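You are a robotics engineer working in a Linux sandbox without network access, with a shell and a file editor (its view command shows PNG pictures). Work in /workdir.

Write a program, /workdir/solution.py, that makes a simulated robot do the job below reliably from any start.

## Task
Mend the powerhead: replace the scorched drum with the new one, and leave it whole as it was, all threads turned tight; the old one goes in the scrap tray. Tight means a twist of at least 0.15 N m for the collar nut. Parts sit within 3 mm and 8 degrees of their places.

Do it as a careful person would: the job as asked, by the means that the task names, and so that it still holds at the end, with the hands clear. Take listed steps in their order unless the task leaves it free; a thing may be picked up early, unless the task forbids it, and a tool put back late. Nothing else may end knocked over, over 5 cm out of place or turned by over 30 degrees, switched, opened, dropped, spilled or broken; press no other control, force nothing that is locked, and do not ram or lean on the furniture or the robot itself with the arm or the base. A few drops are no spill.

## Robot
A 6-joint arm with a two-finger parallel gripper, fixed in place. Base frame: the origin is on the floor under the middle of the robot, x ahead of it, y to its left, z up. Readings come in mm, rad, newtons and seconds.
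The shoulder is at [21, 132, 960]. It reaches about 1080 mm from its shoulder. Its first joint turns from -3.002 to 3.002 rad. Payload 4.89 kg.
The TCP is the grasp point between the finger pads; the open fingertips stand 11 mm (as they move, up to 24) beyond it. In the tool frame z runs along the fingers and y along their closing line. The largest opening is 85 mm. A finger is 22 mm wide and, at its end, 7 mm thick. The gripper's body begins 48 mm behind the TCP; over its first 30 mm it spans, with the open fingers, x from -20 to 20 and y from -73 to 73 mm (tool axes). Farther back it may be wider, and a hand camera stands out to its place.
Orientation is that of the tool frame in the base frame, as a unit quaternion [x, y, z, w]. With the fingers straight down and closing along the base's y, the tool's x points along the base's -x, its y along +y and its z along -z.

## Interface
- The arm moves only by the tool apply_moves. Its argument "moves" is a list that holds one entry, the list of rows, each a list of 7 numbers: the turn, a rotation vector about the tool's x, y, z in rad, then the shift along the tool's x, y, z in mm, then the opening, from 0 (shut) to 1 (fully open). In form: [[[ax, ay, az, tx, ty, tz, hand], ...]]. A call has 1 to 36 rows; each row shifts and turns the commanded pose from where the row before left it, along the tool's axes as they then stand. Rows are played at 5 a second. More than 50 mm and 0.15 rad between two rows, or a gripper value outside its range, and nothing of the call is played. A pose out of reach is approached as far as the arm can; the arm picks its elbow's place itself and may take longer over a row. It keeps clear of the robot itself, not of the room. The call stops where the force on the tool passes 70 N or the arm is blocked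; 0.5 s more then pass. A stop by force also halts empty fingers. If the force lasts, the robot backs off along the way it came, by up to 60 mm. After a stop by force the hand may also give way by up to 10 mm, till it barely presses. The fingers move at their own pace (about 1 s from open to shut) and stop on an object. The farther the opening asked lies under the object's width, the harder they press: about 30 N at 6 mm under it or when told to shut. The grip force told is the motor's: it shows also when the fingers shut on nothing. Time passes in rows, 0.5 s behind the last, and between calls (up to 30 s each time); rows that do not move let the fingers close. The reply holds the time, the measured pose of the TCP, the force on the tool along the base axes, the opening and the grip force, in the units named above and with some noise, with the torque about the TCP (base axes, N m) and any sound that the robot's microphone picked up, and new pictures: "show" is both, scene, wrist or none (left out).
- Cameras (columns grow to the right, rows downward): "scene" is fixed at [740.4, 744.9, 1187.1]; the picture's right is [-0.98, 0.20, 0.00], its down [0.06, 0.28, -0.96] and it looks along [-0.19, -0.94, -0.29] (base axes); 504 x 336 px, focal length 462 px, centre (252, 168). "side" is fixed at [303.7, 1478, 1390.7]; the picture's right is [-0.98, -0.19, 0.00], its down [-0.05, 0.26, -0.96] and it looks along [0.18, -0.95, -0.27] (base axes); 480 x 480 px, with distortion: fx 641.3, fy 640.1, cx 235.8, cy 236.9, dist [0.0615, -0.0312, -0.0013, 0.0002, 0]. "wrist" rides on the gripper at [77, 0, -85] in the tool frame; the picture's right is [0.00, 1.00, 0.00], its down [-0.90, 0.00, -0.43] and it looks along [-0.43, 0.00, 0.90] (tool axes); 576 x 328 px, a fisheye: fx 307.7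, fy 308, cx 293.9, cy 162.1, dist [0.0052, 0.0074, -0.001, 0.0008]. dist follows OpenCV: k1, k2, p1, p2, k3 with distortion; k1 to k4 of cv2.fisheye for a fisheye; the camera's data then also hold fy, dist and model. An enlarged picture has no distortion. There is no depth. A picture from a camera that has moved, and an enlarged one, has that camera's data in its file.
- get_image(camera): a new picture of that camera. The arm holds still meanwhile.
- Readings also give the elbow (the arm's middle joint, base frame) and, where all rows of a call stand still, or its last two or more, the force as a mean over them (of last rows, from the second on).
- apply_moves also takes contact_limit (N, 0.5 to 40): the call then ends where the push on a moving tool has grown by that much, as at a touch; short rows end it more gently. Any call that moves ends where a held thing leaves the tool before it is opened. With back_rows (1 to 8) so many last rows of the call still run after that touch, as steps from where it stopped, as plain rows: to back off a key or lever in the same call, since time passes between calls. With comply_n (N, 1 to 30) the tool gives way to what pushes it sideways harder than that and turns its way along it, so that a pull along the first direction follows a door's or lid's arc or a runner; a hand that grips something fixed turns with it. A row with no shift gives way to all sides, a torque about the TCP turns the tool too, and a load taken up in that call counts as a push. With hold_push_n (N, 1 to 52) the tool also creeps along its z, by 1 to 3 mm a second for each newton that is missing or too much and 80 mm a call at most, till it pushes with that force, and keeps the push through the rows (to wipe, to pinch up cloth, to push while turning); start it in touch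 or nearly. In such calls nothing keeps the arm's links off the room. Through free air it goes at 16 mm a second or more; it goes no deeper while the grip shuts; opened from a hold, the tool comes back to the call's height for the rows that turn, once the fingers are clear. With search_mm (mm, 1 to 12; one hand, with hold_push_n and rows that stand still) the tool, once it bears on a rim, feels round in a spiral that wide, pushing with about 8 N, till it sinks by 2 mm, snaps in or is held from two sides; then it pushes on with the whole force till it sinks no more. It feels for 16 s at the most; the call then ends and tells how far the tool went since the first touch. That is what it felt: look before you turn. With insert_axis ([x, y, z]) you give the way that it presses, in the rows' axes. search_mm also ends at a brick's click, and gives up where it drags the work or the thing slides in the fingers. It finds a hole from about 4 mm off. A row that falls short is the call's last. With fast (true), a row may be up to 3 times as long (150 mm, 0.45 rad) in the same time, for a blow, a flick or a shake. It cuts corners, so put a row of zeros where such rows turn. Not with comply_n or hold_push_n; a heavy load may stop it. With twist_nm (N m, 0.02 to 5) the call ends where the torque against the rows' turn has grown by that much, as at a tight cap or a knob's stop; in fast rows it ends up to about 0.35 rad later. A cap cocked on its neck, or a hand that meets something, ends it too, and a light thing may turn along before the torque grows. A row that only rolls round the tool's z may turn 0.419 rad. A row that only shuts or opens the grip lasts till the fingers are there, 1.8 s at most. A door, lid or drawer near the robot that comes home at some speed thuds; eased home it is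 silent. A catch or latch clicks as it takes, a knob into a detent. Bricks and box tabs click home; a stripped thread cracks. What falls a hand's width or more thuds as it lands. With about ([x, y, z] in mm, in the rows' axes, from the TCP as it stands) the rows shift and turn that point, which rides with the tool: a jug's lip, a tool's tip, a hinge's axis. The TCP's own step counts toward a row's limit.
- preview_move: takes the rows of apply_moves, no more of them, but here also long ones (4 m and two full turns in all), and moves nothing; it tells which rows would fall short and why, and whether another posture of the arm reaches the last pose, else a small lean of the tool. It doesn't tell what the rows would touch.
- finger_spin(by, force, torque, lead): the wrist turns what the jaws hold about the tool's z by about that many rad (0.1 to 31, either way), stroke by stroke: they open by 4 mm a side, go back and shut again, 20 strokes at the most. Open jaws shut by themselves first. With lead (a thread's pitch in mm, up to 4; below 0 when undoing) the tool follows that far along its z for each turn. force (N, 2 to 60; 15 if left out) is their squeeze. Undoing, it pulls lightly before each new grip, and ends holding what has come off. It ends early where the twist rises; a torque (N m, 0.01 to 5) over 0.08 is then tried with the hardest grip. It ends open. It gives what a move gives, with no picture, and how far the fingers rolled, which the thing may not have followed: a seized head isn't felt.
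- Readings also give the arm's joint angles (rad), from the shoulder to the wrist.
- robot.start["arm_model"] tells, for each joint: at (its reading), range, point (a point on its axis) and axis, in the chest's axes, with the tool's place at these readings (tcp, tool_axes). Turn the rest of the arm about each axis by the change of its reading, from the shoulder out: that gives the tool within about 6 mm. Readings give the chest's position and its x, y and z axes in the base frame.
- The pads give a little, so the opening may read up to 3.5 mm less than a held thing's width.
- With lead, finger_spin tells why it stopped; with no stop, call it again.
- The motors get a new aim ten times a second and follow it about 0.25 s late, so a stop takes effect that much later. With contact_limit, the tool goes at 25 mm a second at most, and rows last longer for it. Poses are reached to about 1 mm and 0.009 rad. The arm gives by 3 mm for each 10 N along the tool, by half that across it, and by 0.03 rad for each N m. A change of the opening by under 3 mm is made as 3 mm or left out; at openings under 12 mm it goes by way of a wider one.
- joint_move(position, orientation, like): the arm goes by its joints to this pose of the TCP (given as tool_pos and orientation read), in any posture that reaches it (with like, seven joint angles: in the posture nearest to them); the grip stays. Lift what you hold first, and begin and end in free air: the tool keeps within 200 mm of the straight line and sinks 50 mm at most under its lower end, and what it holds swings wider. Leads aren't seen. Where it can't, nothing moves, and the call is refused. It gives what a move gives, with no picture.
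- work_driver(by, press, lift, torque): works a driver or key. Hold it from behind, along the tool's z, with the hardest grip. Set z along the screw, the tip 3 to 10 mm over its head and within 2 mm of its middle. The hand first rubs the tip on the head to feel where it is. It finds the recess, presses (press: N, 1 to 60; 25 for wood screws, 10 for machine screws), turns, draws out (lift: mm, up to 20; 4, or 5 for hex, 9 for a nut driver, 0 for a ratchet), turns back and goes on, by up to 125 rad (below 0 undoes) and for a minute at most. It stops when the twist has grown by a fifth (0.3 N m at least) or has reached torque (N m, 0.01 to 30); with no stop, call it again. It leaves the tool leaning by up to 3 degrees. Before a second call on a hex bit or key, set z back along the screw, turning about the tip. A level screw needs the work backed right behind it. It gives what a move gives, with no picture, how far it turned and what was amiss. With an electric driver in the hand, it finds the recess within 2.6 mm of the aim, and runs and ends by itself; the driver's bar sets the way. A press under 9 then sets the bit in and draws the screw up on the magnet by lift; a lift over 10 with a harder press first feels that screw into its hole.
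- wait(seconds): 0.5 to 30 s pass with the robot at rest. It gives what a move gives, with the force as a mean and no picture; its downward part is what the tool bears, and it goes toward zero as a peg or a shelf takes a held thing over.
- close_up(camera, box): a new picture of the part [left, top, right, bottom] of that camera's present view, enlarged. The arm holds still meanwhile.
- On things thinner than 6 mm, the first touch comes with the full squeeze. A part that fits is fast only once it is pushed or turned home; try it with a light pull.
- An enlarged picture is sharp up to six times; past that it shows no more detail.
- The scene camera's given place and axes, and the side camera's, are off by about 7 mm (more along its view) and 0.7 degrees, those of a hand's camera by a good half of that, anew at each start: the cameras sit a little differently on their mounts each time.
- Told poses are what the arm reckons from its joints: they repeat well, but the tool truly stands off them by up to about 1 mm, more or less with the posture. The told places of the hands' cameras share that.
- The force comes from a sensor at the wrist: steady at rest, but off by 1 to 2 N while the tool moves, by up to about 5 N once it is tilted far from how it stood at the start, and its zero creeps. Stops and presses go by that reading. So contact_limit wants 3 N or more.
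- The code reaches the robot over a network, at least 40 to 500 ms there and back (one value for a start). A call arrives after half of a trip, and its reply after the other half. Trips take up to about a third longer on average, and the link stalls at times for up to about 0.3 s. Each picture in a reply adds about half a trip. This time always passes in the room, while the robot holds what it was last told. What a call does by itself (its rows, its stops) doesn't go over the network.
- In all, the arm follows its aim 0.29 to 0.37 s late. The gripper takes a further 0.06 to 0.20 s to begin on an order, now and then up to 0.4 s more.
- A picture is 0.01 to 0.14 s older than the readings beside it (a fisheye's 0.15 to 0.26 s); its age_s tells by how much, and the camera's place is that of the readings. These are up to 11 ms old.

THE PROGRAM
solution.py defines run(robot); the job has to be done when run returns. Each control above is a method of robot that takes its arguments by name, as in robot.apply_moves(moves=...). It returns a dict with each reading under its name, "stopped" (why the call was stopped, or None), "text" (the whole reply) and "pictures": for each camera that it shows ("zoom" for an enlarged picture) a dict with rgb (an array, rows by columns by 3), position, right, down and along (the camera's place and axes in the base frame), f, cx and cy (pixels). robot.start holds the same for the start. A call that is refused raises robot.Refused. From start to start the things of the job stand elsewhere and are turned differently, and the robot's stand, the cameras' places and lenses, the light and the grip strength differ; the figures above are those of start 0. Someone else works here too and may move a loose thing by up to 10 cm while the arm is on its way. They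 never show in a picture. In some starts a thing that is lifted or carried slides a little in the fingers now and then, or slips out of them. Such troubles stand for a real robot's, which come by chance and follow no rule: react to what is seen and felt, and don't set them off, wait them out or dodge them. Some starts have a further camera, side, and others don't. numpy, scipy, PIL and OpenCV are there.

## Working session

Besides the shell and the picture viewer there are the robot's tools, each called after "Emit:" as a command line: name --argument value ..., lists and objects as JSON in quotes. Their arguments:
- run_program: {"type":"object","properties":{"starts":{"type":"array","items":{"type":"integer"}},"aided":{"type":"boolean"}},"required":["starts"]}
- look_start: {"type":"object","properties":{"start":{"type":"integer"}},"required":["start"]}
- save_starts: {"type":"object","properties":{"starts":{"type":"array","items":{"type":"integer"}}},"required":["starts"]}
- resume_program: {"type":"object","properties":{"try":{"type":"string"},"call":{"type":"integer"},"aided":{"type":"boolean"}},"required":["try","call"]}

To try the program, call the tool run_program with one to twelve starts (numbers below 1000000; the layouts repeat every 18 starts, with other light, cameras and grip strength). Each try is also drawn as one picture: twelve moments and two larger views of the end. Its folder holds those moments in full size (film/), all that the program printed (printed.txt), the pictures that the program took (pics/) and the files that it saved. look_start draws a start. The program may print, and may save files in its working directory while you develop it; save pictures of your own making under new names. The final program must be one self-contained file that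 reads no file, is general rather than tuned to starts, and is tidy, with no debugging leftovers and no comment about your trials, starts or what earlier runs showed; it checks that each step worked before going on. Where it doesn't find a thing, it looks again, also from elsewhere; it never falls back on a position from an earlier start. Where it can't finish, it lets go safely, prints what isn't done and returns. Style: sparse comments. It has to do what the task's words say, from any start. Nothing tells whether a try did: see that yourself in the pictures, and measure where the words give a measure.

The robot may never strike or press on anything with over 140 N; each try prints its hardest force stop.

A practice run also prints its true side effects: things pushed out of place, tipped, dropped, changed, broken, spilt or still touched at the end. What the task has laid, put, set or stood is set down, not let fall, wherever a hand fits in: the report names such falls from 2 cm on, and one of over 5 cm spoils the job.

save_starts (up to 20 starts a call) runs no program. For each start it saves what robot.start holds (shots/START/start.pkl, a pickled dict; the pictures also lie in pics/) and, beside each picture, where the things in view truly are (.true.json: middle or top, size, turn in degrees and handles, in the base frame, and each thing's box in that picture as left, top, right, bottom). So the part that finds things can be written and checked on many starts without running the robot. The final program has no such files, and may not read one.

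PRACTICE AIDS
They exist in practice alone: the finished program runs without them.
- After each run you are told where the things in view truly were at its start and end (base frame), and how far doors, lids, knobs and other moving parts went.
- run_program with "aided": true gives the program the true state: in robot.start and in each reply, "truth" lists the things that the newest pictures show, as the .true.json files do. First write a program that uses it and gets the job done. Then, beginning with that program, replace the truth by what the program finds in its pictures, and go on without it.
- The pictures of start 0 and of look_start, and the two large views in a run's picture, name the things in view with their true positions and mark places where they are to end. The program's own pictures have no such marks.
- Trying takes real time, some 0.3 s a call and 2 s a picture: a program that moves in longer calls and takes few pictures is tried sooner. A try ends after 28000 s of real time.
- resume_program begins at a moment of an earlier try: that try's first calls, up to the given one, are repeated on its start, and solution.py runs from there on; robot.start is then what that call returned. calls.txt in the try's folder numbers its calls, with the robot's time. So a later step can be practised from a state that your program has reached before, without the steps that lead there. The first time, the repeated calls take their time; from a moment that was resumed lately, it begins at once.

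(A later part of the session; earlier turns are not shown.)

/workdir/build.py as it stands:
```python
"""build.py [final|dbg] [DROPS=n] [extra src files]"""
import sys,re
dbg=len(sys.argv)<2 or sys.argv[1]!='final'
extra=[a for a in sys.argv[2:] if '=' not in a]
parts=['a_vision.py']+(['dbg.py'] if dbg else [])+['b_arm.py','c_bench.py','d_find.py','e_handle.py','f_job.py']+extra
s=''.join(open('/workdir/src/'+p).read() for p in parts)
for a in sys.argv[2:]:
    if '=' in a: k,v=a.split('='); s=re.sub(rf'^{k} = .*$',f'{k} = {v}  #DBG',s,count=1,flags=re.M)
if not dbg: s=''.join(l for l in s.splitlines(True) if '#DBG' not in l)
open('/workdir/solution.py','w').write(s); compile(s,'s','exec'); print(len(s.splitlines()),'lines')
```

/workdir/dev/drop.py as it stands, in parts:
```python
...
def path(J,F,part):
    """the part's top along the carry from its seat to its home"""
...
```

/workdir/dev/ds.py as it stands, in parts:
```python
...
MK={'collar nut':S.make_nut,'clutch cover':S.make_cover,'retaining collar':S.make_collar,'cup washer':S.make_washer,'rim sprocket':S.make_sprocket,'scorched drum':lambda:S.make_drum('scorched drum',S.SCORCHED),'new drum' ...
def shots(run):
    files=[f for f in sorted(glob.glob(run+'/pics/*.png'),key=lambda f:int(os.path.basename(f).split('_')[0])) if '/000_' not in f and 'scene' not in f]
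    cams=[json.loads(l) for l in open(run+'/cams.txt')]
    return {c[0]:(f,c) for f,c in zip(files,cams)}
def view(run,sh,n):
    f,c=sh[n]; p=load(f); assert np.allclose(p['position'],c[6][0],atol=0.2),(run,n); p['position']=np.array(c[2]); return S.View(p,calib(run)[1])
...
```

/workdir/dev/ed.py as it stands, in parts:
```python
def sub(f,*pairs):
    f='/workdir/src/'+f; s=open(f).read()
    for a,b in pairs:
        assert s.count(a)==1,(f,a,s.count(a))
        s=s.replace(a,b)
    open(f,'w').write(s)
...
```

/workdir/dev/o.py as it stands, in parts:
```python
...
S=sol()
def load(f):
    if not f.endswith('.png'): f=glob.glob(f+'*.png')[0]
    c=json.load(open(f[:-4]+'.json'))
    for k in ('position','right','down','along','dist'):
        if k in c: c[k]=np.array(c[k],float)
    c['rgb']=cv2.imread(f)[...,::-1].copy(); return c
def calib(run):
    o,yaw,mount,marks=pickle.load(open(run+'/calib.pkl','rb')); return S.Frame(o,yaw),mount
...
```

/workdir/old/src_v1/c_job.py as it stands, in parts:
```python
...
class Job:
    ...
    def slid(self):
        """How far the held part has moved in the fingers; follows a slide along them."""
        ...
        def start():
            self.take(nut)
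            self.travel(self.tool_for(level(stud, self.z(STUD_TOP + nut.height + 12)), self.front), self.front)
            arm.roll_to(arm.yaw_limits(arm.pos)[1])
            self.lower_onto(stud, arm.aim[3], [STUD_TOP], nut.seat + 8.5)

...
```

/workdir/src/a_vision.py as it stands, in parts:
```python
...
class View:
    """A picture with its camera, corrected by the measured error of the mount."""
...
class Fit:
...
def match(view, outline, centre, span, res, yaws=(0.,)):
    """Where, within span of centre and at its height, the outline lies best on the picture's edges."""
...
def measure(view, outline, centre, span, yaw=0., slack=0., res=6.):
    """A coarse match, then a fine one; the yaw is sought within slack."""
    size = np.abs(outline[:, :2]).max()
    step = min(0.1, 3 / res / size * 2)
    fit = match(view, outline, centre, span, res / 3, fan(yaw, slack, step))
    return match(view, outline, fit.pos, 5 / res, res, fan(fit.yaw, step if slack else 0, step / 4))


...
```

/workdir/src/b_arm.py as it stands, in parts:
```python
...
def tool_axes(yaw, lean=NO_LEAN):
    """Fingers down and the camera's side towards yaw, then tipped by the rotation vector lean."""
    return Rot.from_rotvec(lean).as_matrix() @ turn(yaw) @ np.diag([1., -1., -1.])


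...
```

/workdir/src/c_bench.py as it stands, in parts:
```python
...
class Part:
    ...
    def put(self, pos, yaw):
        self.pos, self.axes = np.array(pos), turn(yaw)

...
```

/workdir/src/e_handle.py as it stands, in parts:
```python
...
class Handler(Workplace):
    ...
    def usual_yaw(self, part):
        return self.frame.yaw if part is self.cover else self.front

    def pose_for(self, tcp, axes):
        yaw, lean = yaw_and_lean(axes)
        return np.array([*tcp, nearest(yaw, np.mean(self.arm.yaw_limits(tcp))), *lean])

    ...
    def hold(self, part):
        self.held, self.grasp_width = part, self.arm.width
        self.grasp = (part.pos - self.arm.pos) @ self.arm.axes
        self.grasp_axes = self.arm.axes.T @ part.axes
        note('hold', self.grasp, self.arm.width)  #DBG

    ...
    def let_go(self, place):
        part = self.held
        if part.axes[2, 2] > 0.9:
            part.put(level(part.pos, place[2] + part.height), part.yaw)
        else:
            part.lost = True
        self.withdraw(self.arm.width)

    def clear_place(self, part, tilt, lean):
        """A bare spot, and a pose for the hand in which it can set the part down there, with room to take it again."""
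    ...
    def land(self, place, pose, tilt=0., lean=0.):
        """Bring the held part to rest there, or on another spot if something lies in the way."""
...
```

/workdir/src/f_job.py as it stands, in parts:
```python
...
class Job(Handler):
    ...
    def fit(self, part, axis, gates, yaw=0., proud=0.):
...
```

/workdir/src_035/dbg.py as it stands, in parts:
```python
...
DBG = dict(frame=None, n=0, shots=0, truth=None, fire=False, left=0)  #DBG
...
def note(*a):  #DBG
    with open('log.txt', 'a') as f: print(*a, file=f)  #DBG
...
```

```bash
cd /workdir && python3 build.py dbg >/dev/null && cat dev/ds.py | head -50; cat runs/036_start116/pics/202_zoom.json; grep -h "inhand" runs/03[23]_start*/log.txt | awk '{n=$2" "$3; for(i=1;i<=NF;i++) if($i ~ /^s=/){s=substr($i,3)}; print n, s}' | sort | awk '{k=$1" "$2; a[k]=a[k]" "$3} END{for(k in a) print k":"a[k]}'; grep -h SLID runs/03[23]_start*/log.txt | cut -c1-150
```

```text
"""dataset of inspections: views, place, truth"""
import sys,re; sys.path.insert(0,'/workdir/dev')
from o import *
np.set_printoptions(suppress=True,precision=1,linewidth=200)
MK={'collar nut':S.make_nut,'clutch cover':S.make_cover,'retaining collar':S.make_collar,'cup washer':S.make_washer,'rim sprocket':S.make_sprocket,'scorched drum':lambda:S.make_drum('scorched drum',S.SCORCHED),'new drum':lambda:S.make_drum('new drum',S.STEEL)}
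def shots(run):
    files=[f for f in sorted(glob.glob(run+'/pics/*.png'),key=lambda f:int(os.path.basename(f).split('_')[0])) if '/000_' not in f and 'scene' not in f]
    cams=[json.loads(l) for l in open(run+'/cams.txt')]
    return {c[0]:(f,c) for f,c in zip(files,cams)}
def view(run,sh,n):
    f,c=sh[n]; p=load(f); assert np.allclose(p['position'],c[6][0],atol=0.2),(run,n); p['position']=np.array(c[2]); return S.View(p,calib(run)[1])
def cases(pattern):
    out=[]
    for run in sorted(glob.glob(pattern)):
        if not os.path.exists(run+'/calib.pkl'): continue
        sh=shots(run); F,_=calib(run); board=tray=None
        for l in open(run+'/log.txt'):
            m=re.match(r'(board|tray).* #\d+: \[(.*?)\] yaw=(\S+) s=(\S+)',l)
            if m and float(m[4])>0.3:
                p=np.array(m[2].split(),float); fr=(F.at(p[0],p[1],0),np.radians(float(m[3])))
                if m[1]=='board': board=fr
                else: tray=fr
            m=re.match(r'inspect (.*) (\d+) at \[(.*?)\]',l)
            if m:
                n=int(m[2]); place=np.array(m[3].split(),float)
                T=[t for k in (n,n-1,n-2) for t in sh[k][1][3] or [] if t['name']==m[1] and 'centre' in t]
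                T=min(T,key=lambda t:np.linalg.norm(F.local(np.array(t['centre']))-place)) if T else None
                out.append(dict(run=run,n=n,name=m[1],place=place,board=board,tray=tray,true=None if T is None else (F.local(np.array(T['centre'])),T['tilt'])))
    return out
def things(c):
    F,_=calib(c['run']); g=[(F,S.POWERHEAD_BLOCKS)]
    for k,b in (('board',S.BOARD_BLOCKS),('tray',S.TRAY_BLOCKS)):
        if c[k]: g.append((S.Frame(*c[k]),b))
    return S.Obstacles(g)
def overlay(views,shape,mid,ax,size=200,draw=True):
    ims=[]
    for v in views:
        im=v.pic['rgb'][...,::-1].copy()
        pts=shape.showing(ax,v.pos-mid)[0]
        q=v.pixel(pts+mid); c=q.mean(0); h=max(np.abs(q-c).max()*1.5,20); k=size/2/h
        im=cv2.warpAffine(im,np.array([[k,0,size/2-k*(c[0]-.5)],[0,k,size/2-k*(c[1]-.5)]]),(size,size),flags=cv2.INTER_CUBIC)
        if draw:
            for p in (q-c)*k+size/2:
                if 0<=p[0]<size and 0<=p[1]<size: im[int(p[1]),int(p[0])]=(0,0,255)
        ims.append(im)
    return np.hstack(ims)
{"position": [562.8, -223.5, 979.9], "right": [0.708, 0.7062, 0.0034], "down": [0.6355, -0.6392, 0.4331], "along": [0.3079, -0.3045, -0.9014], "f": 749.1, "cx": 289.0, "cy": 100.7, "age_s": 0.211}retaining collar: 0.40 0.41 0.41 0.41 0.41 0.42 0.42 0.42 0.43 0.43 0.43 0.43 0.43 0.44 0.44 0.44 0.44 0.44 0.45 0.46 0.48
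clutch cover: 0.59 0.60 0.61 0.62 0.62 0.63 0.65 0.65 0.65 0.66 0.67 0.69 0.70 0.70 0.71 0.73 0.73 0.74 0.74 0.75 0.77 0.78 0.79
new drum: 0.40 0.40 0.40 0.42 0.42 0.43 0.43 0.43 0.43 0.43 0.44 0.44 0.44 0.44 0.45 0.45 0.45 0.45 0.46 0.47 0.48
cup washer: 0.50 0.50 0.51 0.51 0.51 0.51 0.52 0.52 0.52 0.52 0.52 0.52 0.53 0.53 0.53 0.53 0.54 0.55 0.56 0.56 0.60
rim sprocket: 0.45 0.51 0.54 0.56 0.56 0.57 0.57 0.57 0.57 0.58 0.58 0.58 0.59 0.59 0.59 0.59 0.60 0.60 0.63 0.64 0.64
collar nut: 0.39 0.39 0.40 0.43 0.44 0.45 0.45 0.45 0.45 0.45 0.45 0.45 0.46 0.46 0.46 0.46 0.46 0.46 0.46 0.47 0.47 0.47 0.47 0.47 0.47 0.47 0.47 0.47 0.47 0.47 0.47 0.48 0.48 0.48 0.48 0.49 0.49 0.51 0.51 0.51 0.53 0.53
SLID retaining collar -1.00 #53: [  0.5   0.1 149. ] yaw=-134.6 s=0.48 T[  0.8  -0.9 143.5] y-135 t0 z[859.0, 870.0]
SLID retaining collar -0.20 #54: [  0.6  -0.4 151.4] yaw=-134.6 s=0.42 T[  1.6   0.3 145.6] y-134 t0 z[860.0, 872.0]
SLID clutch cover 0.60 #67: [ 13.9   0.  198.8] yaw=-134.9 s=0.60 T[ 46.8   0.6 178.9] y-135 t1 z[877.0, 919.0]
SLID collar nut -0.20 #71: [ 78.7  -0.6 171.3] yaw=30.4 s=0.44 T[ 78.6  -0.1 165.9] y-30 t0 z[879.0, 892.0] T[406.7 -25.3   6.9] y164 t0 z[720.0, 733.
SLID collar nut 0.20 #75: [125.2   1.3 170.9] yaw=25.7 s=0.46 T[ 77.9   0.6 139.9] y-43 t0 z[852.0, 865.0] T[125.3   1.3 164.9] y-34 t1 z[877.0, 891.0
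SLID new drum 0.20 #41: [  1.2   0.1 159.7] yaw=-15.0 s=0.45 T[  1.6   0.8 146.6] y45 t0 z[852.0, 879.0]
SLID collar nut -1.80 #84: [125.3  -0.9 169.1] yaw=9.7 s=0.47 T[ 78.    0.8 139.6] y-63 t0 z[852.0, 865.0] T[125.3  -1.3 163.6] y-50 t0 z[876.0, 889.0
SLID retaining collar -1.00 #53: [  0.2   0.4 151.1] yaw=-135.4 s=0.47 T[  0.6   0.2 147.2] y-135 t0 z[861.0, 872.0]
SLID clutch cover 0.60 #80: [ 14.   -0.7 199.5] yaw=-134.8 s=0.70 T[ 46.9  -0.7 178.8] y-135 t1 z[878.0, 920.0]
SLID new drum 0.20 #41: [ -0.1   0.2 161. ] yaw=45.0 s=0.38 T[  0.1   0.4 147.1] y166 t0 z[853.0, 881.0]
SLID retaining collar 1.00 #65: [  0.6  -2.1 151.7] yaw=-135.1 s=0.46 T[  1.   -1.8 144.8] y-135 t0 z[860.0, 871.0]
SLID collar nut -0.20 #79: [ 77.7   0.7 170.6] yaw=22.6 s=0.50 T[ 78.    0.5 163.8] y-38 t0 z[878.0, 891.0] T[405.5 -26.4   5.8] y164 t0 z[720.0, 733.
SLID collar nut 0.20 #70: [ 76.3  -2.5 171.7] yaw=25.8 s=0.58 T[ 76.   -2.6 164.8] y-34 t0 z[878.0, 891.0] T[404.2 -26.8   5.8] y164 t0 z[720.0, 733.0
SLID collar nut 0.20 #74: [124.6  -1.5 170.7] yaw=21.7 s=0.54 T[ 77.4   0.2 138.8] y-49 t0 z[852.0, 865.0] T[124.8  -1.7 163.8] y-38 t0 z[877.0, 891.0
SLID new drum -0.20 #42: [  0.    0.8 160. ] yaw=-14.9 s=0.42 T[ -0.2  -0.1 147.1] y-134 t0 z[853.0, 881.0]
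SLID retaining collar 0.20 #54: [  0.   -0.5 151.9] yaw=-135.2 s=0.44 T[  0.5  -0.8 146.1] y-135 t0 z[861.0, 872.0]
SLID clutch cover 0.20 #60: [ 12.6   0.2 198.5] yaw=-135.4 s=0.66 T[ 45.8   0.7 179.1] y-135 t0 z[878.0, 919.0]
SLID retaining collar 0.60 #62: [ -0.1  -0.2 152.6] yaw=-135.2 s=0.43 T[ -0.5   0.8 148. ] y-117 t0 z[861.0, 872.0]
SLID clutch cover 0.60 #59: [ 13.8  -0.7 199.2] yaw=-135.2 s=0.71 T[ 46.3  -0.6 178.5] y-135 t1 z[877.0, 919.0]
SLID collar nut -0.20 #81: [125.9  -0.9 170.4] yaw=141.5 s=0.52 T[ 76.7   0.2 139.5] y13 t0 z[852.0, 865.0] T[125.5  -0.4 164.5] y-98 t0 z[877.0, 891.
SLID collar nut -0.60 #66: [ 75.9  -0.7 169.8] yaw=21.7 s=0.46 T[ 76.3  -0.2 164.3] y-38 t0 z[877.0, 891.0] T[405.2 -26.5   6.3] y164 t0 z[720.0, 733.
SLID collar nut 0.60 #70: [124.9  -1.2 170.5] yaw=18.8 s=0.45 T[ 77.    0.5 139.3] y-52 t0 z[852.0, 865.0] T[124.4  -1.5 163.3] y-42 t0 z[877.0, 890.0
SLID retaining collar 1.00 #53: [  0.7   0.1 153.6] yaw=-135.3 s=0.43 T[  1.1   0.2 148.1] y-119 t1 z[863.0, 874.0]
SLID clutch cover 0.20 #69: [ 13.2  -1.5 198. ] yaw=-134.6 s=0.73 T[ 46.2  -2.  177.2] y-135 t0 z[878.0, 918.0]
SLID collar nut -3.00 #68: [ 76.3   0.7 166.7] yaw=-162.0 s=0.50 T[ 76.5   0.2 160. ] y78 t0 z[874.0, 887.0] T[406.  -25.8   6. ] y165 t0 z[720.0, 733
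SLID retaining collar -0.60 #53: [ -0.9  -0.4 149.5] yaw=-135.2 s=0.44 T[ -0.3   0.  144.9] y-135 t0 z[859.0, 870.0]
SLID clutch cover -0.60 #59: [ 13.3  -0.5 197.4] yaw=-135.3 s=0.63 T[ 45.7  -0.5 177.9] y-135 t0 z[878.0, 919.0]
SLID collar nut 0.60 #63: [ 77.5   0.6 171.6] yaw=20.9 s=0.47 T[ 76.5  -1.1 163.2] y-39 t1 z[878.0, 891.0] T[404.7 -26.9   5.2] y164 t0 z[720.0, 733.0
SLID collar nut -0.20 #67: [124.2  -1.  170.1] yaw=17.3 s=0.46 T[ 76.5  -1.1 138.2] y-54 t0 z[852.0, 865.0] T[123.9  -1.7 163.2] y-43 t0 z[877.0, 890.
SLID retaining collar 0.20 #53: [  0.4   1.6 152. ] yaw=-135.2 s=0.45 T[ -0.3   2.  146.1] y-135 t1 z[861.0, 872.0]
SLID clutch cover 0.20 #59: [ 13.8   0.5 198.6] yaw=-135.4 s=0.61 T[ 47.1   1.4 178.1] y-135 t0 z[878.0, 919.0]
SLID collar nut -1.80 #63: [ 76.9  -0.6 169.6] yaw=26.9 s=0.52 T[ 76.8  -1.3 162.1] y-34 t0 z[876.0, 889.0] T[405.7 -25.2   6.1] y164 t0 z[720.0, 733.
SLID new drum 0.20 #41: [  0.3  -0.5 159.5] yaw=-14.9 s=0.46 T[  1.1  -0.7 145.9] y44 t0 z[852.0, 880.0]
SLID clutch cover 0.60 #59: [ 14.1   1.  198.8] yaw=-135.1 s=0.75 T[ 46.4   0.6 177.9] y-135 t0 z[878.0, 919.0]
SLID collar nut -1.00 #67: [124.5  -0.6 169.9] yaw=9.9 s=0.50 T[ 77.5  -1.  138.9] y-65 t0 z[852.0, 865.0] T[125.6  -1.1 163.9] y-51 t0 z[878.0, 891.0
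```

```bash
cd /workdir && cat dev/o.py; cat > dev/t14.py <<'EOF'
import sys; sys.path.insert(0,'/workdir/dev')
from ds import *
from multiprocessing import Pool
def prof(v,part,pos,yaw):
    ds=np.arange(-6,part.depth,0.4)
    return ds,np.array([S.match(v,part.outline,pos-S.UP*d,0.4,5,(yaw,)).score for d in ds])
def one(run):
    out=[]
    F,mount=calib(run); sh=shots(run)
    for l in open(run+'/log.txt'):
        m=re.match(r'inhand (.*) (\S+) #(\d+): \[(.*?)\] yaw=(\S+) s=(\S+)',l)
        if m:
            part=MK[m[1]](); v=view(run,sh,int(m[3])); pos=F.at(*np.array(m[4].split(),float)); yaw=np.radians(float(m[5]))
            ds,s=prof(v,part,pos,yaw); k=s.argmax()
            out.append((m[1],run[5:],float(m[2]),ds[k],s[k],s[abs(ds-ds[k])>1.5].max()))
    return out
if __name__=='__main__':
    run='runs/037_start116'; F,mount=calib(run)
    part=MK['new drum']()
    v0=S.View(load('runs/036_start116/pics/199_zoom.png'),mount); v1=S.View(load('runs/036_start116/pics/202_zoom.png'),mount)
    pos=np.array([618.3,-277.7,895.4-15.2])
    f=S.measure(v1,part.outline,pos,4,np.radians(165),0.1); print(f)
    for dx in (0,):
        f=S.measure(v1,part.outline,pos-S.UP*2.6,4,np.radians(165),0.1); print(f)
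        ds,s=prof(v1,part,f.pos+S.UP*2.6,f.yaw); print(np.round(ds,1)); print((s*100).round().astype(int))
    with Pool(8) as p: R=sum(p.map(one,sorted(r for r in glob.glob('runs/03[23]_start*') if os.path.exists(r+'/calib.pkl'))),[])
    for name in MK:
        a=np.array([r[2:] for r in R if r[0]==name])
        if len(a): print(name,len(a),'best %.2f..%.2f'%(a[:,2].min(),a[:,2].max()),'second %.2f..%.2f'%(a[:,3].min(),a[:,3].max()),'margin min %.2f'%(a[:,2]-a[:,3]).min(),'d',np.sort(a[:,1]))
EOF
nproc; time python3 dev/t14.py
```

```text
"""dev helpers: S = the solution's namespace, ortho views in the powerhead frame"""
import numpy as np, cv2, json, glob, sys, pickle, os
import types
def sol():
    m=types.ModuleType('S'); sys.modules['S']=m
    src=''.join(open('/workdir/src/'+p).read() for p in sorted(os.listdir('/workdir/src')) if p[1]=='_' and p.endswith('.py'))
    m.DBG={}; exec(compile(''.join(l if '#DBG' not in l or 'alts' in l else '\n' for l in src.splitlines(True)),'S','exec'),m.__dict__); return m
S=sol()
def load(f):
    if not f.endswith('.png'): f=glob.glob(f+'*.png')[0]
    c=json.load(open(f[:-4]+'.json'))
    for k in ('position','right','down','along','dist'):
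        if k in c: c[k]=np.array(c[k],float)
    c['rgb']=cv2.imread(f)[...,::-1].copy(); return c
def calib(run):
    o,yaw,mount,marks=pickle.load(open(run+'/calib.pkl','rb')); return S.Frame(o,yaw),mount
def ortho(run,name,u0,u1,v0,v1,z,s=4,grid=10):
    F,mount=calib(run); c=load(run+'/pics/'+name); V=S.View(c,mount)
    uu,vv=np.meshgrid(np.arange(u0,u1,1/s),np.arange(v1,v0,-1/s))
    P=F.origin+np.stack([uu,vv,np.full(uu.shape,z)],-1)@S.turn(F.yaw).T
    q=V.pixel(P).astype(np.float32)-0.5
    im=cv2.remap(c['rgb'],q[...,0],q[...,1],cv2.INTER_CUBIC)[...,::-1].copy()
    if grid:
        for u in range(int(np.ceil(u0/grid))*grid,int(u1),grid):
            x=int((u-u0)*s); cv2.putText(im,str(u),(x-8,10),0,0.33,(0,255,255),1)
            for v in range(int(np.ceil(v0/grid))*grid,int(v1),grid):
                y=int((v1-v)*s); cv2.drawMarker(im,(x,y),(0,255,0),cv2.MARKER_CROSS,4)
        for v in range(int(np.ceil(v0/grid))*grid,int(v1),grid):
            cv2.putText(im,str(v),(0,int((v1-v)*s)+4),0,0.33,(0,255,255),1)
    return im
2
Fit(pos=array([ 616.6, -276.7,  880.2]), yaw=2.9841909075165747, score=0.2729107141494751)
Fit(pos=array([ 618.1, -277.3,  877.6]), yaw=2.872024788195386, score=0.38107049465179443)
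[-6.  -5.6 -5.2 -4.8 -4.4 -4.  -3.6 -3.2 -2.8 -2.4 -2.  -1.6 -1.2 -0.8 -0.4  0.   0.4  0.8  1.2  1.6  2.   2.4  2.8  3.2  3.6  4.   4.4  4.8  5.2  5.6  6.   6.4  6.8  7.2  7.6  8.   8.4  8.8]
[ 4  5  7  9  9  9 11 11 12 13 14 16 19 20 22 24 23 25 27 34 36 37 39 39 39 36 25 22 22 23 22 20 17 14 13 10  7  5]
collar nut 42 best 0.44..0.64 second 0.35..0.48 margin min 0.03 d [-0.4 -0.4 -0.4 -0.4  0.   0.   0.   0.   0.   0.   0.   0.   0.   0.   0.   0.4  0.4  0.4  0.4  0.4  0.4  0.4  0.4  0.4  0.4  0.4  0.4  0.4  0.4  0.4  0.4  0.8  0.8  0.8  0.8  0.8  0.8  0.8  0.8
  1.2  1.6  2. ]
clutch cover 23 best 0.59..0.80 second 0.40..0.52 margin min 0.14 d [-0.4  0.   0.   0.   0.   0.   0.   0.   0.   0.   0.   0.   0.   0.   0.   0.   0.4  0.4  0.4  0.4  0.4  0.4  0.4]
retaining collar 21 best 0.43..0.52 second 0.39..0.46 margin min 0.01 d [0.  0.8 0.8 0.8 0.8 0.8 0.8 0.8 0.8 0.8 0.8 0.8 0.8 0.8 1.2 1.2 1.2 1.2 1.6 1.6 1.6]
cup washer 21 best 0.50..0.61 second 0.42..0.52 margin min 0.00 d [-0.4  0.   0.   0.4  0.4  0.4  0.8  0.8  0.8  0.8  0.8  0.8  0.8  0.8  0.8  1.2  1.2  1.2  1.2  1.6  1.6]
rim sprocket 21 best 0.57..0.65 second 0.31..0.50 margin min 0.09 d [-0.4 -0.4  0.   0.   0.   0.   0.   0.4  0.4  0.4  0.4  0.4  0.8  0.8  0.8  0.8  0.8  0.8  0.8  0.8  0.8]
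new drum 21 best 0.42..0.52 second 0.27..0.42 margin min 0.03 d [0.  0.  0.  0.4 0.4 0.4 0.4 0.4 0.4 0.4 0.4 0.8 0.8 0.8 0.8 0.8 0.8 1.2 1.2 1.2 1.2]
real	1m0.915s
user	1m46.948s
sys	0m12.011s
```

```bash
cd /workdir && for f in runs/03[23]_start*/log.txt; do grep "^lowered" $f | awk -v f=$f '{for(i=1;i<=NF;i++) if($i=="short"){s=$(i+1)}; if(s>0.9||s<-1.2) print f, $0}'; done | cut -c1-160; grep -h "^lowered" runs/03[23]_start*/log.txt | awk '{for(i=1;i<=NF;i++) if($i=="short"){s=$(i+1)}; print $2"_"$3, s}' | sort -k1,1 -k2,2n | awk '{a[$1]=a[$1]" "$2} END{for(k in a) print k":"a[k]}'; grep -h "^fitted" runs/03[23]_start*/log.txt | awk '{for(i=1;i<=NF;i++) if($i ~ /^s=/){s=substr($i,3)}; print $2"_"$3, $4, s}' | sort -k1,1 -k3,3n | awk '{a[$1]=a[$1]" "$3"("$2")"} END{for(k in a) print k":"a[k]}' | cut -c1-330; grep -n "0\.4\b\|0\.45\|0\.35" src/[d-f]_*.py | grep score; sed -n 129,182p src/f_job.py
```

```text
runs/032_start54/log.txt lowered retaining collar short -1.6 xy [-0.1  0.   1.3] [ 1.1 -0.2  0.4]
runs/032_start55/log.txt lowered retaining collar short 5.7 xy [ 0.  -0.2  8.6] [ 0.7  0.  -0.8]
runs/032_start56/log.txt lowered retaining collar short 5.3 xy [ 0.  -0.3  8.2] [-0.6 -0.7  0.3]
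runs/032_start59/log.txt lowered retaining collar short 5.3 xy [-0.6 -0.4  8.2] [ 0.  -0.8  0.3]
runs/032_start60/log.txt lowered retaining collar short -1.5 xy [-0.1  0.4  1.4] [-0.9  0.1  4.9]
runs/032_start61/log.txt lowered retaining collar short 5.0 xy [-0.1  0.1  7.9] [ 0.5 -0.3  0.7]
runs/032_start62/log.txt lowered retaining collar short 5.7 xy [-0.1  0.1  8.6] [0.  0.  2.2]
runs/032_start62/log.txt lowered retaining collar short 5.6 xy [0.  0.1 8.5] [-0.4 -1.4  0.8]
runs/032_start64/log.txt lowered new drum short 11.9 xy [ 0.1 -0.4 -0.4] [-0.1  0.1 -1.8]
runs/032_start64/log.txt lowered retaining collar short 5.4 xy [0.3 0.  8.3] [-0.2  0.3  0.7]
runs/032_start64/log.txt lowered retaining collar short 5.3 xy [0.3 0.  8.2] [0.1 0.2 0.2]
runs/032_start64/log.txt lowered clutch cover short 36.6 xy [-1.  -0.2 36.6] [ 2.1  0.1 -2.2]
runs/032_start64/log.txt lowered clutch cover short 11.1 xy [-0.7  0.1 11.1] [ 0.5  0.5 -2.7]
runs/032_start65/log.txt lowered retaining collar short 5.9 xy [0.4 0.7 8.8] [0.  0.3 0.4]
runs/032_start65/log.txt lowered retaining collar short 6.0 xy [0.3 0.8 8.9] [ 0.6  0.3 -0.2]
runs/033_start66/log.txt lowered clutch cover short 34.2 xy [-1.4 -0.2 34.2] [ 0.9  1.9 -3.4]
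runs/033_start66/log.txt lowered clutch cover short 36.5 xy [-0.8  0.4 36.5] [ 0.9  3.  -1.8]
runs/033_start70/log.txt lowered retaining collar short 5.2 xy [-0.1 -0.2  8.1] [ 0.4  0.  -0.2]
runs/033_start70/log.txt lowered clutch cover short 2.3 xy [ 0.1 -0.2  2.3] [0.04 0.84 5.56]
runs/033_start70/log.txt lowered clutch cover short 2.3 xy [ 0.1 -0.1  2.3] [-0.35  1.52  7.82]
runs/033_start70/log.txt lowered clutch cover short 1.8 xy [-0.9 -1.1  1.8] [-2.08  3.83  6.5 ]
runs/033_start74/log.txt lowered new drum short 11.3 xy [ 0.   0.4 -1. ] [-1.2  0.2 -1.9]
cup_washer: -0.8 -0.7 -0.6 -0.5 -0.5 -0.5 -0.5 -0.5 -0.4 -0.4 -0.4 -0.4 -0.3 -0.3 -0.3 -0.2 -0.2 -0.2 -0.1 -0.1 0.0
collar_nut: -1.2 -0.5 -0.5 -0.3 -0.3 -0.3 -0.2 -0.2 -0.2 -0.2 -0.2 -0.1 -0.1 -0.1 -0.1 -0.1 -0.1 -0.1 -0.1 -0.1 -0.0 0.0 0.0 0.0 0.0 0.0 0.1 0.1 0.1 0.1 0.1 0.1 0.1 0.1 0.2 0.2 0.2 0.2 0.4 0.6 0.7 0.9
clutch_cover: -1.0 -0.3 -0.2 -0.1 -0.0 -0.0 0.0 0.0 0.1 0.1 0.1 0.1 0.2 0.2 0.2 0.2 0.2 0.5 0.6 0.7 0.7 0.7 1.8 2.3 2.3 11.1 34.2 36.5 36.6
rim_sprocket: 0.0 0.2 0.2 0.2 0.4 0.4 0.4 0.4 0.4 0.4 0.4 0.5 0.5 0.5 0.5 0.5 0.5 0.6 0.6 0.6 0.7
retaining_collar: -1.6 -1.5 -0.8 -0.7 -0.6 -0.5 -0.4 -0.4 -0.4 -0.4 -0.3 -0.3 -0.2 -0.2 -0.2 -0.1 -0.1 -0.1 -0.0 0.1 0.7 5.0 5.2 5.3 5.3 5.3 5.4 5.6 5.7 5.7 5.9 6.0
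new_drum: 0.1 0.2 0.3 0.3 0.3 0.3 0.4 0.4 0.4 0.4 0.5 0.5 0.5 0.5 0.5 0.5 0.6 0.6 0.7 0.7 0.9 11.3 11.9
cup_washer: 0.52(0.44) 0.53(0.98) 0.54(0.13) 0.54(0.31) 0.55(0.19) 0.55(0.19) 0.55(0.53) 0.55(0.58) 0.56(0.07) 0.56(0.24) 0.56(0.36) 0.56(0.48) 0.57(0.33) 0.57(0.61) 0.58(0.30) 0.58(0.35) 0.58(0.46) 0.58(0.47) 0.59(0.26) 0.59(0.72) 0.60(0.47)
collar_nut: 0.50(0.57) 0.51(0.53) 0.52(0.34) 0.52(0.43) 0.53(0.39) 0.53(0.41) 0.53(0.76) 0.54(0.61) 0.55(0.33) 0.55(0.34) 0.55(0.60) 0.56(0.41) 0.57(0.17) 0.57(0.35) 0.57(0.43) 0.57(0.49) 0.57(0.51) 0.58(0.16) 0.58(0.28) 0.58(0.47) 0.58(0.47) 0.58(0.51) 0.59(0.20) 0.59(0.28) 0.59(0.75) 0.59(0.76) 0.59(0.87) 0.60(0.03) 0.60(0.11)
clutch_cover: 0.83(0.57) 0.85(0.56) 0.87(0.21) 0.87(0.36) 0.88(0.25) 0.88(0.46) 0.88(0.83) 0.88(2.05) 0.89(0.20) 0.89(0.23) 0.89(0.25) 0.89(0.56) 0.89(0.70) 0.90(0.20) 0.90(0.96) 0.91(0.10) 0.91(0.13) 0.91(0.23) 0.91(0.90) 0.92(0.06) 0.92(0.51) 0.92(0.64)
rim_sprocket: 0.60(0.26) 0.60(0.28) 0.60(0.31) 0.61(0.30) 0.64(0.06) 0.64(0.07) 0.64(0.46) 0.64(0.71) 0.65(0.16) 0.65(0.66) 0.66(0.17) 0.66(0.37) 0.66(0.52) 0.66(0.98) 0.67(0.46) 0.67(0.60) 0.68(0.37) 0.68(0.49) 0.68(0.55) 0.70(1.14) 0.71(0.81)
retaining_collar: 0.63(0.60) 0.64(0.19) 0.66(0.22) 0.68(0.21) 0.68(0.28) 0.68(0.46) 0.68(0.56) 0.69(0.63) 0.71(0.24) 0.72(0.21) 0.72(0.25) 0.72(0.71) 0.73(0.39) 0.73(0.49) 0.73(0.99) 0.74(0.37) 0.75(0.13) 0.75(0.56) 0.76(0.79) 0.77(0.51) 0.78(0.16)
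new_drum: 0.43(0.79) 0.47(0.68) 0.48(0.80) 0.49(0.31) 0.49(0.60) 0.51(0.48) 0.52(0.34) 0.52(0.44) 0.52(0.95) 0.53(0.45) 0.54(0.23) 0.54(0.34) 0.56(0.14) 0.56(0.20) 0.56(0.20) 0.57(0.87) 0.58(0.09) 0.58(0.17) 0.58(0.50) 0.58(0.56) 0.59(0.05)
src/d_find.py:101:                if fit.score > 0.4:
src/d_find.py:146:                        if fit.score > 0.45:
src/d_find.py:186:            if fit.score > 0.4:
src/d_find.py:209:        if fit.score > 0.4:
src/d_find.py:242:        drum.lost = fit.score < 0.35
src/d_find.py:279:            if fit.score > 0.4:
src/d_find.py:344:                     for score, middle, axes in sightings if score > 0.35]
src/e_handle.py:118:            if fit.score < 0.45:
src/e_handle.py:160:                if fit.score > 0.4:
src/f_job.py:74:        drum.lost = fit.score < 0.35
src/f_job.py:121:        if fit.score > 0.4 and apart(fit.pos, part.pos) < 0.6:
src/f_job.py:126:        if slid.score > 0.4:
src/f_job.py:167:        if fit.score < 0.35 or apart(fit.pos, axis) > 2.5:
    def lower_onto(self, axis, gates, seat):
        """Lower the held part along an axis, lined up anew above each gate, until its top is at seat."""
        arm, part = self.arm, self.held

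        def at(top):
            return level(axis, self.z(top)) - tool_axes(arm.aim[3]) @ self.grasp

        def short():
            return self.carried().pos[2] - self.z(seat)

        self.follow_slide()
        for attempt in range(3):
            for gate in gates:
                above = at(gate + part.height + 2)
                if above[2] < arm.aim[2] + 4 and not arm.move(above, step=4, touch=6):
                    arm.settle(above)
            arm.move(at(seat - 3.8), step=2, touch=6)
            if 1 < short() < 4:
                arm.move(at(seat - 1.5), step=2, rest=2)
            note('lowered', part.name, 'short', round(short(), 1), 'xy', loc(part.pos) - loc(axis), arm.force)  #DBG
            if short() < 1.2:
                return
            if attempt == 1:
                arm.play(arm.still(2), hold_push_n=9., search_mm=2.5)
                arm.aim = arm.pose.copy()
            else:
                arm.shift(UP * 2)
        self.park(part)
        raise Retry(f'the {part.name} does not go home')

    def bring_over(self, axis, top, yaw):
        self.travel(level(axis, self.z(top + self.held.height + 14)) - tool_axes(yaw) @ self.grasp, yaw)

    def check_seated(self, part, axis, seat):
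        part.put(level(axis, self.z(seat)), self.carried().yaw)
        self.withdraw(part.width)
        fit = self.see(part, 4, 0.15)
        show(f'fitted {part.name} {apart(fit.pos, axis):.2f}', fit, part.name)  #DBG
        if fit.score < 0.35 or apart(fit.pos, axis) > 2.5:
            part.lost = True
            raise Retry(f'the {part.name} does not sit right')
        part.put(part.pos, fit.yaw)

    def fit(self, part, axis, gates, yaw=0., proud=0.):
        def step():
            self.pick(part)
            hand = self.front
            if part.period:
                hand = nearest(yaw + self.arm.yaw - self.carried().yaw, hand, part.period)
            self.bring_over(axis, gates[0], hand)
            self.lower_onto(axis, gates, part.seat + proud)
            self.check_seated(part, axis, part.seat + proud)

        self.again(step)
```

```bash
cd /workdir && grep -n -B14 -A3 "lowered clutch cover short 2.3 xy \[ 0.1 -0.2" runs/033_start70/log.txt | cut -c1-170 | grep -v settle; sed -n 50,64p src/f_job.py; sed -n '/^def run/,$p' src/f_job.py; sed -n '/def fit_collar/,/def finish/p' src/f_job.py | grep -n DBG
```

```text
306-  [583] grip<take n=2  p=[537.4  25.9  69.2] d=[ 0.6  0.5 -0.2] yaw=225 f=[ 0.3 -0.3  0.2] tz=0.02 w=37.6  
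307-  [585] grip<take n=5 [5.0] p=[537.7  26.1  52.7] d=[ 0.3  0.3 -0.2] yaw=225 f=[ 0.5 -0.6  0. ] tz=0.0 w=37.6  
309-  [588] fingers<shut_on n=2  p=[537.6  26.2  51.9] d=[ 0.4  0.2 -0.2] yaw=225 f=[ 0.41 -0.36  0.14] tz=-0.02 w=26.0  
310-hold [-13.65  -0.24  11.82] 26.0
311-gripped clutch cover #58: [523.9  26.2  40. ] yaw=-135.5 s=0.79 T[556.3  26.4  20.3] y-135 t0 z[720.0, 760.0]
312-hold [-13.71  -0.04  11.82] 26.0
313-  [590] lift_out<pick n=1 [12.0] p=[537.3  26.2  56.1] d=[0.7 0.2 0.6] yaw=225 f=[ 0.6 -0.5 -2. ] tz=-0.01 w=26.0  
314-  [596] travel<bring_over n=27  p=[ 27.9  -1.2 209.6] d=[-0.4  1.2  0.2] yaw=225 f=[ 0.56 -0.43 -2.06] tz=0.03 w=26.0  
315-inhand clutch cover 0.29 #59: [ 14.4  -1.2 197.7] yaw=-135.0 s=0.75 T[ 45.9  -1.1 175.3] y-135 t2 z[872.0, 918.0]
316-  [598] lower_onto<step n=3 [6.0] p=[ 27.9  -1.1 198.2] d=[-0.4  1.1 -0.4] yaw=225 f=[ 0.4 -0.8 -1.7] tz=0.04 w=26.0  
318-  [605] lower_onto<step n=22 [6.0] p=[ 27.4  -0.1 160.3] d=[ 0.1  0.1 -6.3] yaw=225 f=[ 0.3 -0.1 -1.8] tz=0.01 w=26.0 stopped in row 22: the force on the tool changed
319-  [607] lower_onto<step n=4  p=[ 27.5  -0.1 160.3] d=[ 0.   0.1 -4. ] yaw=225 f=[0.04 0.84 5.56] tz=0.02 w=26.0  
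320:lowered clutch cover short 2.3 xy [ 0.1 -0.2  2.3] [0.04 0.84 5.56]
321-  [608] lower_onto<step n=2  p=[ 27.5  -0.1 160.3] d=[ 0.   0.1 -2. ] yaw=225 f=[0.7 0.1 4.8] tz=-0.02 w=26.0  
322-  [610] lower_onto<step n=3 [6.0] p=[ 27.5  -0.1 160.3] d=[ 0.   0.1 -6.3] yaw=225 f=[ 0.6 -0.3  0.1] tz=0.03 w=26.0 stopped in row 3: the force on the tool changed  
323-  [611] lower_onto<step n=4  p=[ 27.6  -0.1 160.2] d=[-0.1  0.1 -3.9] yaw=225 f=[-0.35  1.52  7.82] tz=0.0 w=26.0  
                                             for stud in self.studs)
        if threaded:
            self.unscrew(part)
        self.lift_out()
        if threaded:
            self.arm.roll_to(self.front)

    def park(self, part):
        self.pick(part)
        place, _ = self.land(part.home, self.pose_for(part.home, tool_axes(self.usual_yaw(part))))
        self.let_go(place)

    def take_off(self, part):
        self.again(lambda: self.park(part))
        if part is self.cover:
def run(robot):
    job = Job(robot)
    DBG['job'] = job; plan_drops(robot)  #DBG
    todo = job.steps()
    try:
        while todo:
            note('=====', todo[0][0])  #DBG
            todo[0][1]()
            todo.pop(0)
        print('Done: the new drum is fitted, both nuts are tight, and the scorched drum is in the tray.')
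    except (Trouble, robot.Refused) as trouble:
        print(f'Stopped: {trouble}. Not done:', '; '.join(name for name, _ in todo))
        note('STOP', trouble); robot.get_image(camera='scene')  #DBG
    try:
        job.stand_clear()
    except (Trouble, robot.Refused) as trouble:
        print('The hand could not be drawn clear:', trouble)
28:        note('twist', round(twist, 2), 'idle', idle, width, arm.width, arm.reply['grip_force'])  #DBG
```

```bash
cd /workdir && python3 - <<'EOF'
import sys; sys.path.insert(0,'/workdir/dev')
from ed import sub
sub('f_job.py',
("""        place, _ = self.land(part.home, self.pose_for(part.home, tool_axes(self.usual_yaw(part))))
        self.let_go(place)
""","""        if part.home is None:
            place, pose = self.clear_place(part, 0., 0.)
        else:
            place, pose = part.home, self.pose_for(part.home, tool_axes(self.usual_yaw(part)))
        self.let_go(self.land(place, pose)[0])
"""),
("if slid.score > 0.4:","if slid.score > 0.3:"),
("""    except (Trouble, robot.Refused) as trouble:
        print(f'Stopped""","""    except Exception as trouble:
        import traceback; note(traceback.format_exc())  #DBG
        print(f'Stopped"""))
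sub('e_handle.py',("""                if fit.score > 0.4:
                    part.put(fit.pos, fit.yaw)
                    self.hold(part)""","""                if fit.score > 0.35:
                    part.put(fit.pos, fit.yaw)
                    self.hold(part)"""))
EOF
cat > src/z_fault.txt <<'EOF'


FAULT = 0  #DBG
_done = set()
def _once(key):
    if key in _done: return False
    _done.add(key); note('FAULT', key); return True

_lower, _seated, _fast, _tighten, _in_tray, _see = Job.lower_onto, Job.check_seated, Job.holds_fast, Job.tighten, Job.in_tray, Job.see
def lower_onto(self, axis, gates, seat):
    if FAULT & 1 and _once(('lower', self.held.name)):
        self.follow_slide = lambda: None
        self.grasp = self.grasp - [0, 0, 2.6]
        try:
            return _lower(self, axis, gates, seat)
        finally:
            del self.follow_slide
    return _lower(self, axis, gates, seat)
def check_seated(self, part, axis, seat):
    if FAULT & 2 and _once(('seated', part.name)):
        self.see = lambda *a: Fit(axis, 0., 0.)
        try:
            return _seated(self, part, axis, seat)
        finally:
            del self.see
    return _seated(self, part, axis, seat)
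def holds_fast(self, part):
    if FAULT & 4 and _once('fast'):
        return False
    return _fast(self, part)
def in_tray(self, drum):
    r = _in_tray(self, drum)
    DBG['trays'] = DBG.get('trays', 0) + 1
    if FAULT & 4 and DBG['trays'] in (1, 3):
        note('FAULT tray'); drum.lost = True
        return False
    return r
def tighten(self):
    r = _tighten(self)
    DBG['tight'] = DBG.get('tight', 0) + 1
    if FAULT & 4 and DBG['tight'] <= 2:
        note('FAULT tight')
        return False
    return r
Job.lower_onto, Job.check_seated, Job.holds_fast, Job.tighten, Job.in_tray = lower_onto, check_seated, holds_fast, tighten, in_tray
_run = run
def run(robot):
    global FAULT
    FAULT = (1, 2, 4)[int(robot.start['pictures']['wrist']['rgb'].astype(int).sum()) % 3] if not FAULT else FAULT
    note('FAULT kind', FAULT)
    _run(robot)
EOF
python3 build.py dbg z_fault.txt FAULT=7
```

```text
1894 lines
```

Emit:
run_program --starts '[80,81]' --aided true

```text
start 80: the program ran to its end; ended at 2294 s after 1065 calls; force stops 0; side effects: none; picture: runs/040_start80/film.png
truly, at the start (base frame, mm): new drum middle [715.0, -110.0, 734.0], turned 159.0 degrees; clutch cover middle [586.0, -312.0, 846.0], turned -135.0 degrees; collar nut middle [564.0, -334.0, 859.0], turned -135.0 degrees; collar nut middle [530.0, -367.0, 859.0], turned -135.0 degrees; scorched drum middle [619.0, -279.0, 821.0], turned -135.0 degrees; scrap tray top [842.0, -184.0, 724.0], turned -135.0 degrees
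truly, at the end (base frame, mm): new drum middle [618.0, -279.0, 821.0], turned 162.0 degrees; clutch cover middle [587.0, -312.0, 846.0], turned -135.0 degrees; collar nut middle [564.0, -334.0, 859.0], turned 8.0 degrees; collar nut middle [530.0, -367.0, 859.0], turned -56.0 degrees; scorched drum middle [842.0, -184.0, 738.0], turned -135.0 degrees; scrap tray top [842.0, -184.0, 724.0], turned -135.0 degrees; scrap tray middle [842.0, -184.0, 734.0], turned -135.0 degrees
Done: the new drum is fitted, both nuts are tight, and the scorched drum is in the tray.

start 81: the program ran to its end; ended at 2774 s after 1496 calls; force stops 0; side effects: none; picture: runs/040_start81/film.png
truly, at the start (base frame, mm): new drum middle [860.0, -193.0, 734.0], turned 83.0 degrees; clutch cover middle [657.0, -453.0, 846.0], turned -135.0 degrees; collar nut middle [635.0, -475.0, 859.0], turned -135.0 degrees; collar nut middle [601.0, -509.0, 859.0], turned -135.0 degrees; scorched drum middle [689.0, -421.0, 821.0], turned -135.0 degrees; scrap tray top [912.0, -325.0, 724.0], turned -135.0 degrees
truly, at the end (base frame, mm): new drum middle [689.0, -421.0, 821.0], turned 104.0 degrees; rim sprocket middle [689.0, -421.0, 829.0], turned -132.0 degrees; cup washer middle [689.0, -421.0, 838.0], turned -120.0 degrees; clutch cover middle [314.0, -830.0, 740.0], turned -135.0 degrees; retaining collar middle [689.0, -421.0, 843.0], turned -145.0 degrees; collar nut middle [424.0, -627.0, 736.0], turned 165.0 degrees; collar nut middle [384.0, -687.0, 726.0], turned 165.0 degrees; scorched drum middle [905.0, -322.0, 738.0], turned -135.0 degrees; scrap tray top [912.0, -325.0, 724.0], turned -135.0 degrees; clutch parts board middle [481.0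, -608.0, 729.0], turned -135.0 degrees
Stopped: the retaining collar lies where the fingers cannot get at it. Not done: push on the retaining collar; fit the cover; tighten the inner collar nut; tighten the outer collar nut; check the scrap tray
```

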